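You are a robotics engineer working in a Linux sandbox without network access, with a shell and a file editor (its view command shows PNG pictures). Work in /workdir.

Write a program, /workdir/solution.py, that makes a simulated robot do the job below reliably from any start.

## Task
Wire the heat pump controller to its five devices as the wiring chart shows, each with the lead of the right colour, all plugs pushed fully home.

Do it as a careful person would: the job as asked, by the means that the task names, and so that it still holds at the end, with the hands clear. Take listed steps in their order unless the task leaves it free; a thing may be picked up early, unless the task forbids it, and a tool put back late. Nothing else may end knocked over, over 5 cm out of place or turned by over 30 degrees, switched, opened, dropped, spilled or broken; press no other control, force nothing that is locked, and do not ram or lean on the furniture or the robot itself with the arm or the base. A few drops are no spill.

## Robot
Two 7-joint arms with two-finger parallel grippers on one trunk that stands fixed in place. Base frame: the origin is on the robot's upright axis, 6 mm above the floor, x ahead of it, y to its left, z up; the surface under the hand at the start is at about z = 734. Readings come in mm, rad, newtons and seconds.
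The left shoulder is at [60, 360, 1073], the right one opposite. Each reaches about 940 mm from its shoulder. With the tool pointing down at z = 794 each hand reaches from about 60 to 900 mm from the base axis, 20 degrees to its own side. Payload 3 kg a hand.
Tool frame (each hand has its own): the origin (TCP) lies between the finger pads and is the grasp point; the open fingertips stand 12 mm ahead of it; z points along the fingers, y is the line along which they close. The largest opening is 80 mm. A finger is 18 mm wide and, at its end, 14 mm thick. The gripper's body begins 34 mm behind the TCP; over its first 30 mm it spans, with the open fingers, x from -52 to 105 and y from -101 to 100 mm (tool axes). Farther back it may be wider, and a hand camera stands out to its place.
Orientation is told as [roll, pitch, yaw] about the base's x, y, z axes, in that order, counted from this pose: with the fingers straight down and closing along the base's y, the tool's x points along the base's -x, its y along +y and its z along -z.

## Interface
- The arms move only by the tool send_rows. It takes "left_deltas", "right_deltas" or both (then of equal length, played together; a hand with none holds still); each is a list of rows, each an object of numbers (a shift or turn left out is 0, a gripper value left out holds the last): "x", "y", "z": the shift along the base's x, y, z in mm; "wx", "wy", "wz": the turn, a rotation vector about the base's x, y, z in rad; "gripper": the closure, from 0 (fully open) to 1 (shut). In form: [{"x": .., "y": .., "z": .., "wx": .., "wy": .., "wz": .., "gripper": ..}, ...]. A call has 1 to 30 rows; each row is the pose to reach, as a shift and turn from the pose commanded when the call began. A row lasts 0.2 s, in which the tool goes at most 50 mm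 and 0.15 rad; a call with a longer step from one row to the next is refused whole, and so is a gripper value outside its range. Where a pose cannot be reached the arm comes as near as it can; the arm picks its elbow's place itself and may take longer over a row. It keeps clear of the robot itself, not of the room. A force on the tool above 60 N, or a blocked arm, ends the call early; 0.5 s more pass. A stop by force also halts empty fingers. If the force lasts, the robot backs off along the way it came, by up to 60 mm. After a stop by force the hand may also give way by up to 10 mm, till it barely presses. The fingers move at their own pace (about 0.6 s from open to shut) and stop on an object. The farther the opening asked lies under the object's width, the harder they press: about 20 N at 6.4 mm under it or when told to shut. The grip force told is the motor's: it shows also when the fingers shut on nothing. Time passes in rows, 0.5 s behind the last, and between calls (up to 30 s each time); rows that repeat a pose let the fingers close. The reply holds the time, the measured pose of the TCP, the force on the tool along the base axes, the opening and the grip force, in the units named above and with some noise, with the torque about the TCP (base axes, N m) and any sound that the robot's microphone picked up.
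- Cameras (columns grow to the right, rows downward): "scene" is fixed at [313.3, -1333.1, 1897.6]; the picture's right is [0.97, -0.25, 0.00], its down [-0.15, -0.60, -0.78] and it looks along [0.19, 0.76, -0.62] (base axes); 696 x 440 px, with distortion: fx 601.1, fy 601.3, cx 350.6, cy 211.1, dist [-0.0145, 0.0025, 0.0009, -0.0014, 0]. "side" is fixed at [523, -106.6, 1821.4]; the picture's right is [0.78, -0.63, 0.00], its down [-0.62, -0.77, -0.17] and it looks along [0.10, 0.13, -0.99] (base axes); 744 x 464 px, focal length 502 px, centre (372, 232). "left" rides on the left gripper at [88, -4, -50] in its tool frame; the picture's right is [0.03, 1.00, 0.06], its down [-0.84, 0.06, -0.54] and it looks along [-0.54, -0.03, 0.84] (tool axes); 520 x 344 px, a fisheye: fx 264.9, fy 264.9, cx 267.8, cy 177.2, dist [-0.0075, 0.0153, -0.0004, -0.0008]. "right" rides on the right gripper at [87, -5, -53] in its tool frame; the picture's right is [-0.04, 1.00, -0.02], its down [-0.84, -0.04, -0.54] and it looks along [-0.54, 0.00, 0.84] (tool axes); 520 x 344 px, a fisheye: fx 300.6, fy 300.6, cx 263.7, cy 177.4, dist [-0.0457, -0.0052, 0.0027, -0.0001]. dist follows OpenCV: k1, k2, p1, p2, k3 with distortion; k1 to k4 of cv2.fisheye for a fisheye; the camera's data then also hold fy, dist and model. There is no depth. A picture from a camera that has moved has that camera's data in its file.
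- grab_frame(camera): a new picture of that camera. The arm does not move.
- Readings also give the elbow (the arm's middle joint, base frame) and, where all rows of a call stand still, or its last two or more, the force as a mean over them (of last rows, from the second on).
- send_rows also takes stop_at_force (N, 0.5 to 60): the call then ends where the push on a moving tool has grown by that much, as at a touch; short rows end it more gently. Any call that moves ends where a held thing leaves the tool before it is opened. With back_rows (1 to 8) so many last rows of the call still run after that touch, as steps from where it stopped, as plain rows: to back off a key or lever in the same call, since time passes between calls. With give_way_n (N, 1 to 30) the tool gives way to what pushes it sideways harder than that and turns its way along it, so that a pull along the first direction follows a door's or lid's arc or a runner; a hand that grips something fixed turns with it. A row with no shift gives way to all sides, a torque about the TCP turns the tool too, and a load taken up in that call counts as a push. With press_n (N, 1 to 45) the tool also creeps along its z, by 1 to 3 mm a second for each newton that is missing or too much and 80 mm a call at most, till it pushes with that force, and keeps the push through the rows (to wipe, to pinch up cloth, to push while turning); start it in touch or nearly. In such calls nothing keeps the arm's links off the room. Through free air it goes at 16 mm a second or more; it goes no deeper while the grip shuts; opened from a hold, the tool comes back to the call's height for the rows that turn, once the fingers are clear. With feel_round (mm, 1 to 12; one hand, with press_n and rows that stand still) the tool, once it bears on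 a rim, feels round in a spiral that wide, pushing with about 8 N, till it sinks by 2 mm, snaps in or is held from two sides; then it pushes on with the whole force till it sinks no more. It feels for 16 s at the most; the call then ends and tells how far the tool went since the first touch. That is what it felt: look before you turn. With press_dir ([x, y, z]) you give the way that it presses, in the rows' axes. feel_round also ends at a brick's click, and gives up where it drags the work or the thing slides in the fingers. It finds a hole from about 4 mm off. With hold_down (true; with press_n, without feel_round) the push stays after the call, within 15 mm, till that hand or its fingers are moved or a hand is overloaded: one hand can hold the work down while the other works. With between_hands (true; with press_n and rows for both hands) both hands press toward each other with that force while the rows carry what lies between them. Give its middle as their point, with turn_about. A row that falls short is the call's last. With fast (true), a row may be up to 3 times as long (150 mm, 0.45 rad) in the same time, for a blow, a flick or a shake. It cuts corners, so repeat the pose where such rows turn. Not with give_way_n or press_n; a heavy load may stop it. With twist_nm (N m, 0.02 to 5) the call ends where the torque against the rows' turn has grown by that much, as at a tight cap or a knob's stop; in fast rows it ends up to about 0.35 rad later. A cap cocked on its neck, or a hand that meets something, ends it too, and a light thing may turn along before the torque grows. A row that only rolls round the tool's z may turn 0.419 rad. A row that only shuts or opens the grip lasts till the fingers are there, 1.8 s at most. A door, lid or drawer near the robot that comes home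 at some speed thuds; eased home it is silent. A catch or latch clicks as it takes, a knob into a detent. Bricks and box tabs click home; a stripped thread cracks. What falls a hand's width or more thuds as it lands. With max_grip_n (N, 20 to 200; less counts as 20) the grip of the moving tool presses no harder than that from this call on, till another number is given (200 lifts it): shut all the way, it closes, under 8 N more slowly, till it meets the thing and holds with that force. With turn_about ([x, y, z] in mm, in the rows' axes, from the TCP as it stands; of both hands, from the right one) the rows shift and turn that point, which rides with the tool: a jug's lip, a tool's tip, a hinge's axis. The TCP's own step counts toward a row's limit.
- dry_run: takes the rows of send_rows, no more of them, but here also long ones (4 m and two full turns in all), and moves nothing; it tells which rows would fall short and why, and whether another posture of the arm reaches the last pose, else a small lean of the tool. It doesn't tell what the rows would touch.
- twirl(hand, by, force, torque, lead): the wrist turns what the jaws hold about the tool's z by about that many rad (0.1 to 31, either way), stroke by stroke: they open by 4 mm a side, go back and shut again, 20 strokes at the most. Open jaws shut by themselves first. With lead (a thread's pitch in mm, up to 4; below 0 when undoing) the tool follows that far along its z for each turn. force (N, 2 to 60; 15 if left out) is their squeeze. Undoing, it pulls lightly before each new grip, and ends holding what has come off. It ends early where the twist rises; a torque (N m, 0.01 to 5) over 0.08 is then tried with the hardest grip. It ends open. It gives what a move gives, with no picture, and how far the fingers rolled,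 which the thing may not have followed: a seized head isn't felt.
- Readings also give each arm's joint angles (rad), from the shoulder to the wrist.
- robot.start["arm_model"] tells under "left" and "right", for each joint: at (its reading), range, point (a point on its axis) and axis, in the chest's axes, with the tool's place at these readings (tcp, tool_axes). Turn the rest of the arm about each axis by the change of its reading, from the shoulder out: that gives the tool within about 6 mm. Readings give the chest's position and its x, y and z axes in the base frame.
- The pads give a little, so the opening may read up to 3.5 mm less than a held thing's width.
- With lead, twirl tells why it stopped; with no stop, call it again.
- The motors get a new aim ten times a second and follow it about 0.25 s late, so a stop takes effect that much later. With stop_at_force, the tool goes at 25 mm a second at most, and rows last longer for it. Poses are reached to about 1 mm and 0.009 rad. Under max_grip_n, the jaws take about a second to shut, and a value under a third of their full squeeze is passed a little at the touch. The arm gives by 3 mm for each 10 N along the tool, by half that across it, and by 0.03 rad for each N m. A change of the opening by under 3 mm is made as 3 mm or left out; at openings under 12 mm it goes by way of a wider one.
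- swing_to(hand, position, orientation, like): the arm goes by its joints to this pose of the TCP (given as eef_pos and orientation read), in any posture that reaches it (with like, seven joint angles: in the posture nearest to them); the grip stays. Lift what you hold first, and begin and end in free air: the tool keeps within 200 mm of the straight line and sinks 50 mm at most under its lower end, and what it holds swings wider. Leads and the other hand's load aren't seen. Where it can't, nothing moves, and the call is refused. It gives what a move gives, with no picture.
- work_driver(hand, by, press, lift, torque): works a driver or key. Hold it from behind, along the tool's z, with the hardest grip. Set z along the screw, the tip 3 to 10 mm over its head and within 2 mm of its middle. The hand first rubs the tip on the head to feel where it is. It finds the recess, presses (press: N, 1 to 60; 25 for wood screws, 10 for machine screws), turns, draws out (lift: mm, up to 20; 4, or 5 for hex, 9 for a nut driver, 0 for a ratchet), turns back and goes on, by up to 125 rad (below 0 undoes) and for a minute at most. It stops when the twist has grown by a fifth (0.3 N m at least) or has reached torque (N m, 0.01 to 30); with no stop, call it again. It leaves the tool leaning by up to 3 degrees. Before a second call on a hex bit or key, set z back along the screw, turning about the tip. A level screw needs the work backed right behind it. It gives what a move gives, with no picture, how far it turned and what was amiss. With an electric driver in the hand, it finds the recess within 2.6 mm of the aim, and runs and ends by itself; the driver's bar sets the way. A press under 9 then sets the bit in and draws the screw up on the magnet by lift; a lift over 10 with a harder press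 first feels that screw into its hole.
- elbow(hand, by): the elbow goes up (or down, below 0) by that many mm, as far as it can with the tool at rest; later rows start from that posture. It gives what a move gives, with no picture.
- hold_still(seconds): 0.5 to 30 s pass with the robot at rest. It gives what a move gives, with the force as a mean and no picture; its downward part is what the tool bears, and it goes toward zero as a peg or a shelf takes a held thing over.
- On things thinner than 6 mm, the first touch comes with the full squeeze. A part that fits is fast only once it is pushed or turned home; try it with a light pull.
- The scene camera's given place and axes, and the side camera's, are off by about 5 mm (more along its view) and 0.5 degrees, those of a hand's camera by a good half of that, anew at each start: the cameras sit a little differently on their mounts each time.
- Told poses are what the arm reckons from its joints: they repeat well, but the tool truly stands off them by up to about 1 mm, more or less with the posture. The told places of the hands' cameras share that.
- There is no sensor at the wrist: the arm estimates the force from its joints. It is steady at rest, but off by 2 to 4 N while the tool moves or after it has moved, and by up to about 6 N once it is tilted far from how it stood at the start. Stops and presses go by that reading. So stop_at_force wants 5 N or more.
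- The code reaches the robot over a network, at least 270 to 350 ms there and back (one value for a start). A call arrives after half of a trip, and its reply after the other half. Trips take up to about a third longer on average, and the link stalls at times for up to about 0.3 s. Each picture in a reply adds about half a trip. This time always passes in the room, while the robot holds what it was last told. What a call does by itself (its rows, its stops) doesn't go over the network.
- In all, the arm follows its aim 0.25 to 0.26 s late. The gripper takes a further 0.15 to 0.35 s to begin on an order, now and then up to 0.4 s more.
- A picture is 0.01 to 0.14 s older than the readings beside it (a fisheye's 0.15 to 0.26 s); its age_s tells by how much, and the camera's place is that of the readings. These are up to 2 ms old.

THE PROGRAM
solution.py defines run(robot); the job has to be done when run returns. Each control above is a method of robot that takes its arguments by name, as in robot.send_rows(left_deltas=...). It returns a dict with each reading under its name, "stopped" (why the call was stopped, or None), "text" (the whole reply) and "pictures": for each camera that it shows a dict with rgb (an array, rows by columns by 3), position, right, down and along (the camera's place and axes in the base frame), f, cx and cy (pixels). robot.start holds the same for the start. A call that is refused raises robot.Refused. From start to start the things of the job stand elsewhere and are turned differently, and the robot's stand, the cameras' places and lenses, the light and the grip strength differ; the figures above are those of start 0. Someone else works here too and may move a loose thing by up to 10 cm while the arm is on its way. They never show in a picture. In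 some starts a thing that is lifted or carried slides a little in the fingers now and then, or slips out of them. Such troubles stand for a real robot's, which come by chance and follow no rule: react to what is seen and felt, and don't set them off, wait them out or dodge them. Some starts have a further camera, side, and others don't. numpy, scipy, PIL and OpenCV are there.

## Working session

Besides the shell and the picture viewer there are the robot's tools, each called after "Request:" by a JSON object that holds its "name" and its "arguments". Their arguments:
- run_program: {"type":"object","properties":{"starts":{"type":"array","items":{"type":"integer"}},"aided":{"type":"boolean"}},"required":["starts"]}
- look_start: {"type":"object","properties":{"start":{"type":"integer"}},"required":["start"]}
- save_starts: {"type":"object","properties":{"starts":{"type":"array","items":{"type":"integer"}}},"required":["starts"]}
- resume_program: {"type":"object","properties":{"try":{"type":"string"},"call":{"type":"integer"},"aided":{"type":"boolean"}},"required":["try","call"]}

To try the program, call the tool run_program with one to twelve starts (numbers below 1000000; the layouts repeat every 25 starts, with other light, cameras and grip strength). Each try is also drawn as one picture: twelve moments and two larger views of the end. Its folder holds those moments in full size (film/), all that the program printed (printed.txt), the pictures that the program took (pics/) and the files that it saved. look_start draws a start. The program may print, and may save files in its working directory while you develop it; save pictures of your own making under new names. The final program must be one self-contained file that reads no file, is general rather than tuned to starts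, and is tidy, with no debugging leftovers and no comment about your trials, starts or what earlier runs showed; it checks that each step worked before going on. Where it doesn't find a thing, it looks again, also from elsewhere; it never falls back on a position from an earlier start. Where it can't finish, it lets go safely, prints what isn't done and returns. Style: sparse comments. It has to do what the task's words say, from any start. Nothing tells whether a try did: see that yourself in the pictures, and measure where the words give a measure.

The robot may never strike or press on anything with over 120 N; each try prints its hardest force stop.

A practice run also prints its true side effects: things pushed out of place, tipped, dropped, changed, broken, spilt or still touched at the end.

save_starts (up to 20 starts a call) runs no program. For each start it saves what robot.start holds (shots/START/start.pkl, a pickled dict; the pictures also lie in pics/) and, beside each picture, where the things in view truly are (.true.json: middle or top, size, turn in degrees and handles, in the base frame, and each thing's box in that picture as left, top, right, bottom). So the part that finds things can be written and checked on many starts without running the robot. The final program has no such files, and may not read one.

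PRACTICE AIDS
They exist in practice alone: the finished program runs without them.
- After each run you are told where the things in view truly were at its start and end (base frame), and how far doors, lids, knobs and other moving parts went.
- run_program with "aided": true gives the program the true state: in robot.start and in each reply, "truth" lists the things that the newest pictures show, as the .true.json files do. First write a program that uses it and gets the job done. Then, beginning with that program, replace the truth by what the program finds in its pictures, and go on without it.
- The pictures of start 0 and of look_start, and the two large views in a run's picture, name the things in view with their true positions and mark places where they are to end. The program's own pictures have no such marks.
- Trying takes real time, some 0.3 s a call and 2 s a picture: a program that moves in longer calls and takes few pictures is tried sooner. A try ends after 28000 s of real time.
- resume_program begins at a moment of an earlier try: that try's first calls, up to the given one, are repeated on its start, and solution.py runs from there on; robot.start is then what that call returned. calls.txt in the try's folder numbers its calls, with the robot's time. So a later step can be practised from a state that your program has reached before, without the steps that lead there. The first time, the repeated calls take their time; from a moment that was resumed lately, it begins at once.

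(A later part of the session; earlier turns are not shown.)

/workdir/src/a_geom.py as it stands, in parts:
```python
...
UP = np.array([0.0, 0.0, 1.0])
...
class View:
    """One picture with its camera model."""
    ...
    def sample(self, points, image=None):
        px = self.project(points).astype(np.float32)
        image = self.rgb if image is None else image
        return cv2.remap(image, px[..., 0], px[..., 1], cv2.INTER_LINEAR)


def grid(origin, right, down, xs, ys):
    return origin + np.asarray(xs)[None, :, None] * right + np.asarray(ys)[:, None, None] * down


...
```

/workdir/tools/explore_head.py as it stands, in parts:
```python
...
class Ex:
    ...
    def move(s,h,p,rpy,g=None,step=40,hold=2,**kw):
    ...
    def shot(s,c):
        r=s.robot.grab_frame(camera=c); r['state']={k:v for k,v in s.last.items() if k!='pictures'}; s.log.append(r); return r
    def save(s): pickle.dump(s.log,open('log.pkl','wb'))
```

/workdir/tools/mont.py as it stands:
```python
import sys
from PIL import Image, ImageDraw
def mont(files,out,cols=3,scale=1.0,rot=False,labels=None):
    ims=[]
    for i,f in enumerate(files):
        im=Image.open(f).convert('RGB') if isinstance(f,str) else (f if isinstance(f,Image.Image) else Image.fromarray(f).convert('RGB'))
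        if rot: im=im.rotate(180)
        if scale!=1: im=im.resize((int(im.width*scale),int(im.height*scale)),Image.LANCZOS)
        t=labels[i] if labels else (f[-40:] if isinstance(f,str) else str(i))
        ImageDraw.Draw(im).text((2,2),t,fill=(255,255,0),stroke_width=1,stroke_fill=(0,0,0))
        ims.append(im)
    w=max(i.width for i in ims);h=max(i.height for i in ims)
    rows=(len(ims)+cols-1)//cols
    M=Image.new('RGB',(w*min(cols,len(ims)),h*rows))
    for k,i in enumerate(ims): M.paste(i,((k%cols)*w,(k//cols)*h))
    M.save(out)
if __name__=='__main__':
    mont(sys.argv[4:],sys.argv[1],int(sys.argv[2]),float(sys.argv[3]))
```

Request:
{"name": "run_program", "arguments": {"starts": [0], "aided": true}}

```text
start 0: the program ran to its end; ended at 24 s after 12 calls; force stops 0; side effects: none; picture: runs/004_start0/film.png
truly, at the start (base frame, mm): green lead middle [528.0, 237.0, 736.0]; green plug middle [580.0, 109.0, 741.0], turned -139.0 degrees; green plug middle [598.0, 129.0, 741.0], turned -162.0 degrees; red lead middle [662.0, 197.0, 737.0]; red plug middle [711.0, 66.0, 741.0], turned -142.0 degrees; red plug middle [746.0, 97.0, 741.0], turned -142.0 degrees; yellow lead middle [643.0, -7.0, 737.0]; yellow plug middle [578.0, -124.0, 741.0], turned 153.0 degrees; yellow plug middle [625.0, -144.0, 741.0], turned 157.0 degrees; blue lead middle [715.0, -286.0, 738.0]; blue plug middle [778.0, -158.0, 741.0], turned -18.0 degrees; blue plug middle [795.0, -191.0, 741.0], turned -30.0 degrees; white lead middle [681.0, -367.0, 737.0]; white plug middle [599.0, -260.0, 741.0], turned 14.0 degrees; white plug middle [701.0, -220.0, 742.0], turned 3.0 degrees; spray can middle [926.0, 324.0, 834.0], turned 134.0 degrees
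truly, at the end (base frame, mm): green lead middle [528.0, 237.0, 736.0]; green plug middle [580.0, 109.0, 741.0], turned -139.0 degrees; green plug middle [598.0, 129.0, 741.0], turned -162.0 degrees; red lead middle [662.0, 197.0, 737.0]; red plug middle [711.0, 66.0, 741.0], turned -142.0 degrees; red plug middle [746.0, 97.0, 741.0], turned -142.0 degrees; yellow lead middle [643.0, -7.0, 737.0]; yellow plug middle [578.0, -124.0, 741.0], turned 153.0 degrees; yellow plug middle [625.0, -144.0, 741.0], turned 157.0 degrees; blue lead middle [715.0, -286.0, 738.0]; blue plug middle [778.0, -158.0, 741.0], turned -18.0 degrees; blue plug middle [795.0, -191.0, 741.0], turned -30.0 degrees; white lead middle [681.0, -367.0, 737.0]; white plug middle [599.0, -260.0, 741.0], turned 14.0 degrees; white plug middle [701.0, -220.0, 742.0], turned 3.0 degrees
2.5 left [ 600.   60. 1000.] [600.0, 59.7, 999.5] [0.002, 0.002, 0.003] F [0.1, 1.2, -0.9] [-0.19, -0.01, -0.15] 14.5 0.0 None []
6.5 right [ 600. -230. 1060.] [599.6, -229.5, 1059.8] [0.0, -0.9, 1.569] F [0.6, -1.5, -0.9] [0.33, -0.12, -0.09] 80.0 0.1 None []
10.8 left [ 600.   20. 1000.] [599.9, 20.2, 999.7] [0.005, 0.003, 1.567] F [0.2, 1.5, -0.3] [-0.1, 0.0, -0.07] 14.5 0.1 None []
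13.1 left [ 600.   20. 1000.] [599.9, 20.2, 999.6] [0.005, 0.002, 1.567] F [0.2, 1.5, -0.3] [-0.1, -0.02, -0.09] 31.5 0.1 None []
15.3 left [ 600.   20. 1000.] [599.9, 20.2, 999.6] [0.005, 0.002, 1.567] F [0.2, 1.4, -0.2] [-0.11, 0.01, -0.09] 79.8 0.1 None []
19.6 left [ 600.   60. 1000.] [599.9, 59.8, 999.8] [0.0, -0.002, 0.002] F [0.1, -0.3, -1.2] [-0.02, -0.08, -0.22] 14.7 0.1 None []
23.4 left [ 600.   60. 1000.] [600.2, 60.3, 1000.0] [0.004, 0.0, -1.571] F [-1.5, -0.2, -0.4] [-0.05, -0.19, -0.21] 14.7 0.1 None []
```

```bash
cd /workdir; python3 - <<'E'
exec(open('src/a_geom.py').read())
import pickle,sys
sys.path.insert(0,'tools'); from mont import mont
L=pickle.load(open('runs/004_start0/log.pkl','rb'))
ims=[]
for r in L[:4]:
    v=View(r['pictures']['right']); p=np.array(r['state']['left_eef_pos'])
    S=2.5
    xs=np.arange(-150,150,1/S); ys=np.arange(-180,40,1/S)
    im=v.sample(grid(p,np.array([1,0,0]),-UP,xs,ys)).copy()
    for x in range(-140,150,20):
        for y in range(-180,40,20):
            cv2.circle(im,(int((x+150)*S),int((y+180)*S)),3 if x==0 or y==0 else 1,(255,0,0),-1)
    ims.append(im)
mont(ims,'tmp/a.png',2)
E
```

```text
(no output)
```

View /workdir/tmp/a.png

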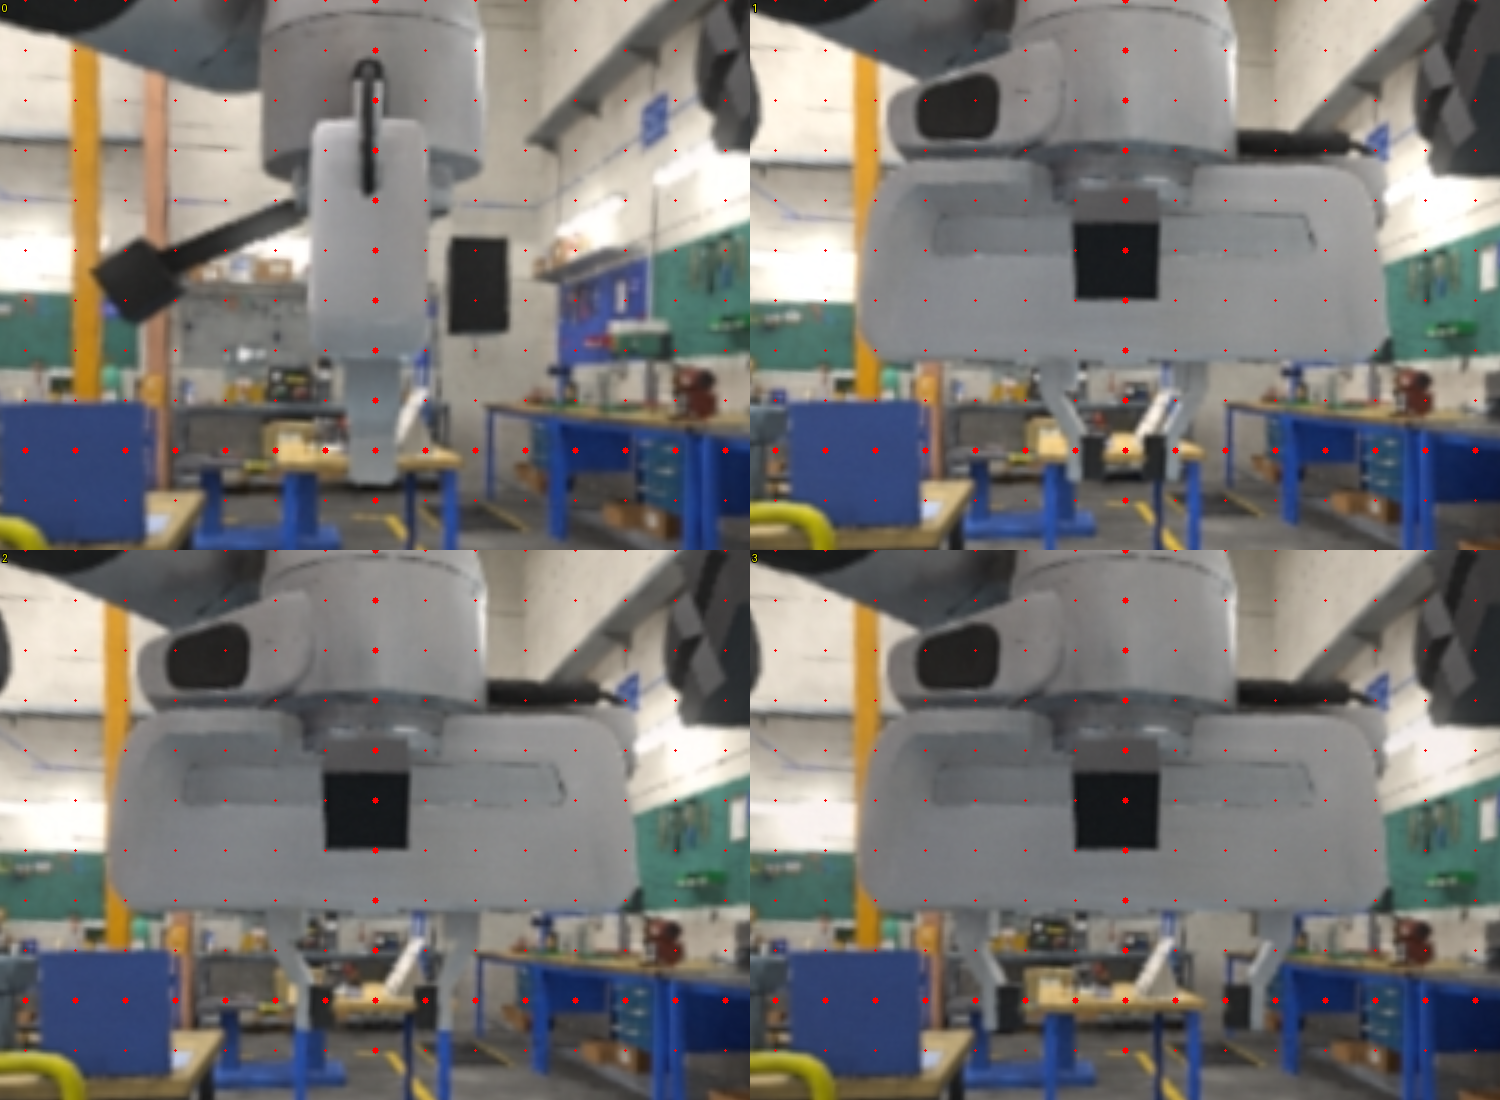

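```bash
cd /workdir
cat src/a_geom.py tools/explore_head.py > solution.py; cat >> solution.py <<'E'
def run(robot):
    e=Ex(robot)
    for h,s in (('left',1),('right',-1)):
        e.move(h,[600,s*40,1020],[0,-0.7,0]); e.shot(h)
        e.move(h,[700,s*40,960],[0,0,0]); e.shot(h)
        e.move(h,[660,s*0,900],[0,-0.3,s*0.6]); e.shot(h)
        e.move(h,[660,s*150,880],[0,-0.45,0]); e.shot(h)
        e.move(h,[720,s*170,920],[s*0.3,0.0,0]); e.shot(h)
        e.move(h,[660,s*300,900],[0,-0.3,-s*0.6]); e.shot(h)
        e.move(h,[700,s*300,960],[0,0,0]); e.shot(h)
        e.move(h,[550,s*350,1050],[0,0,0])
    e.save()
E
```

```text
(no output)
```

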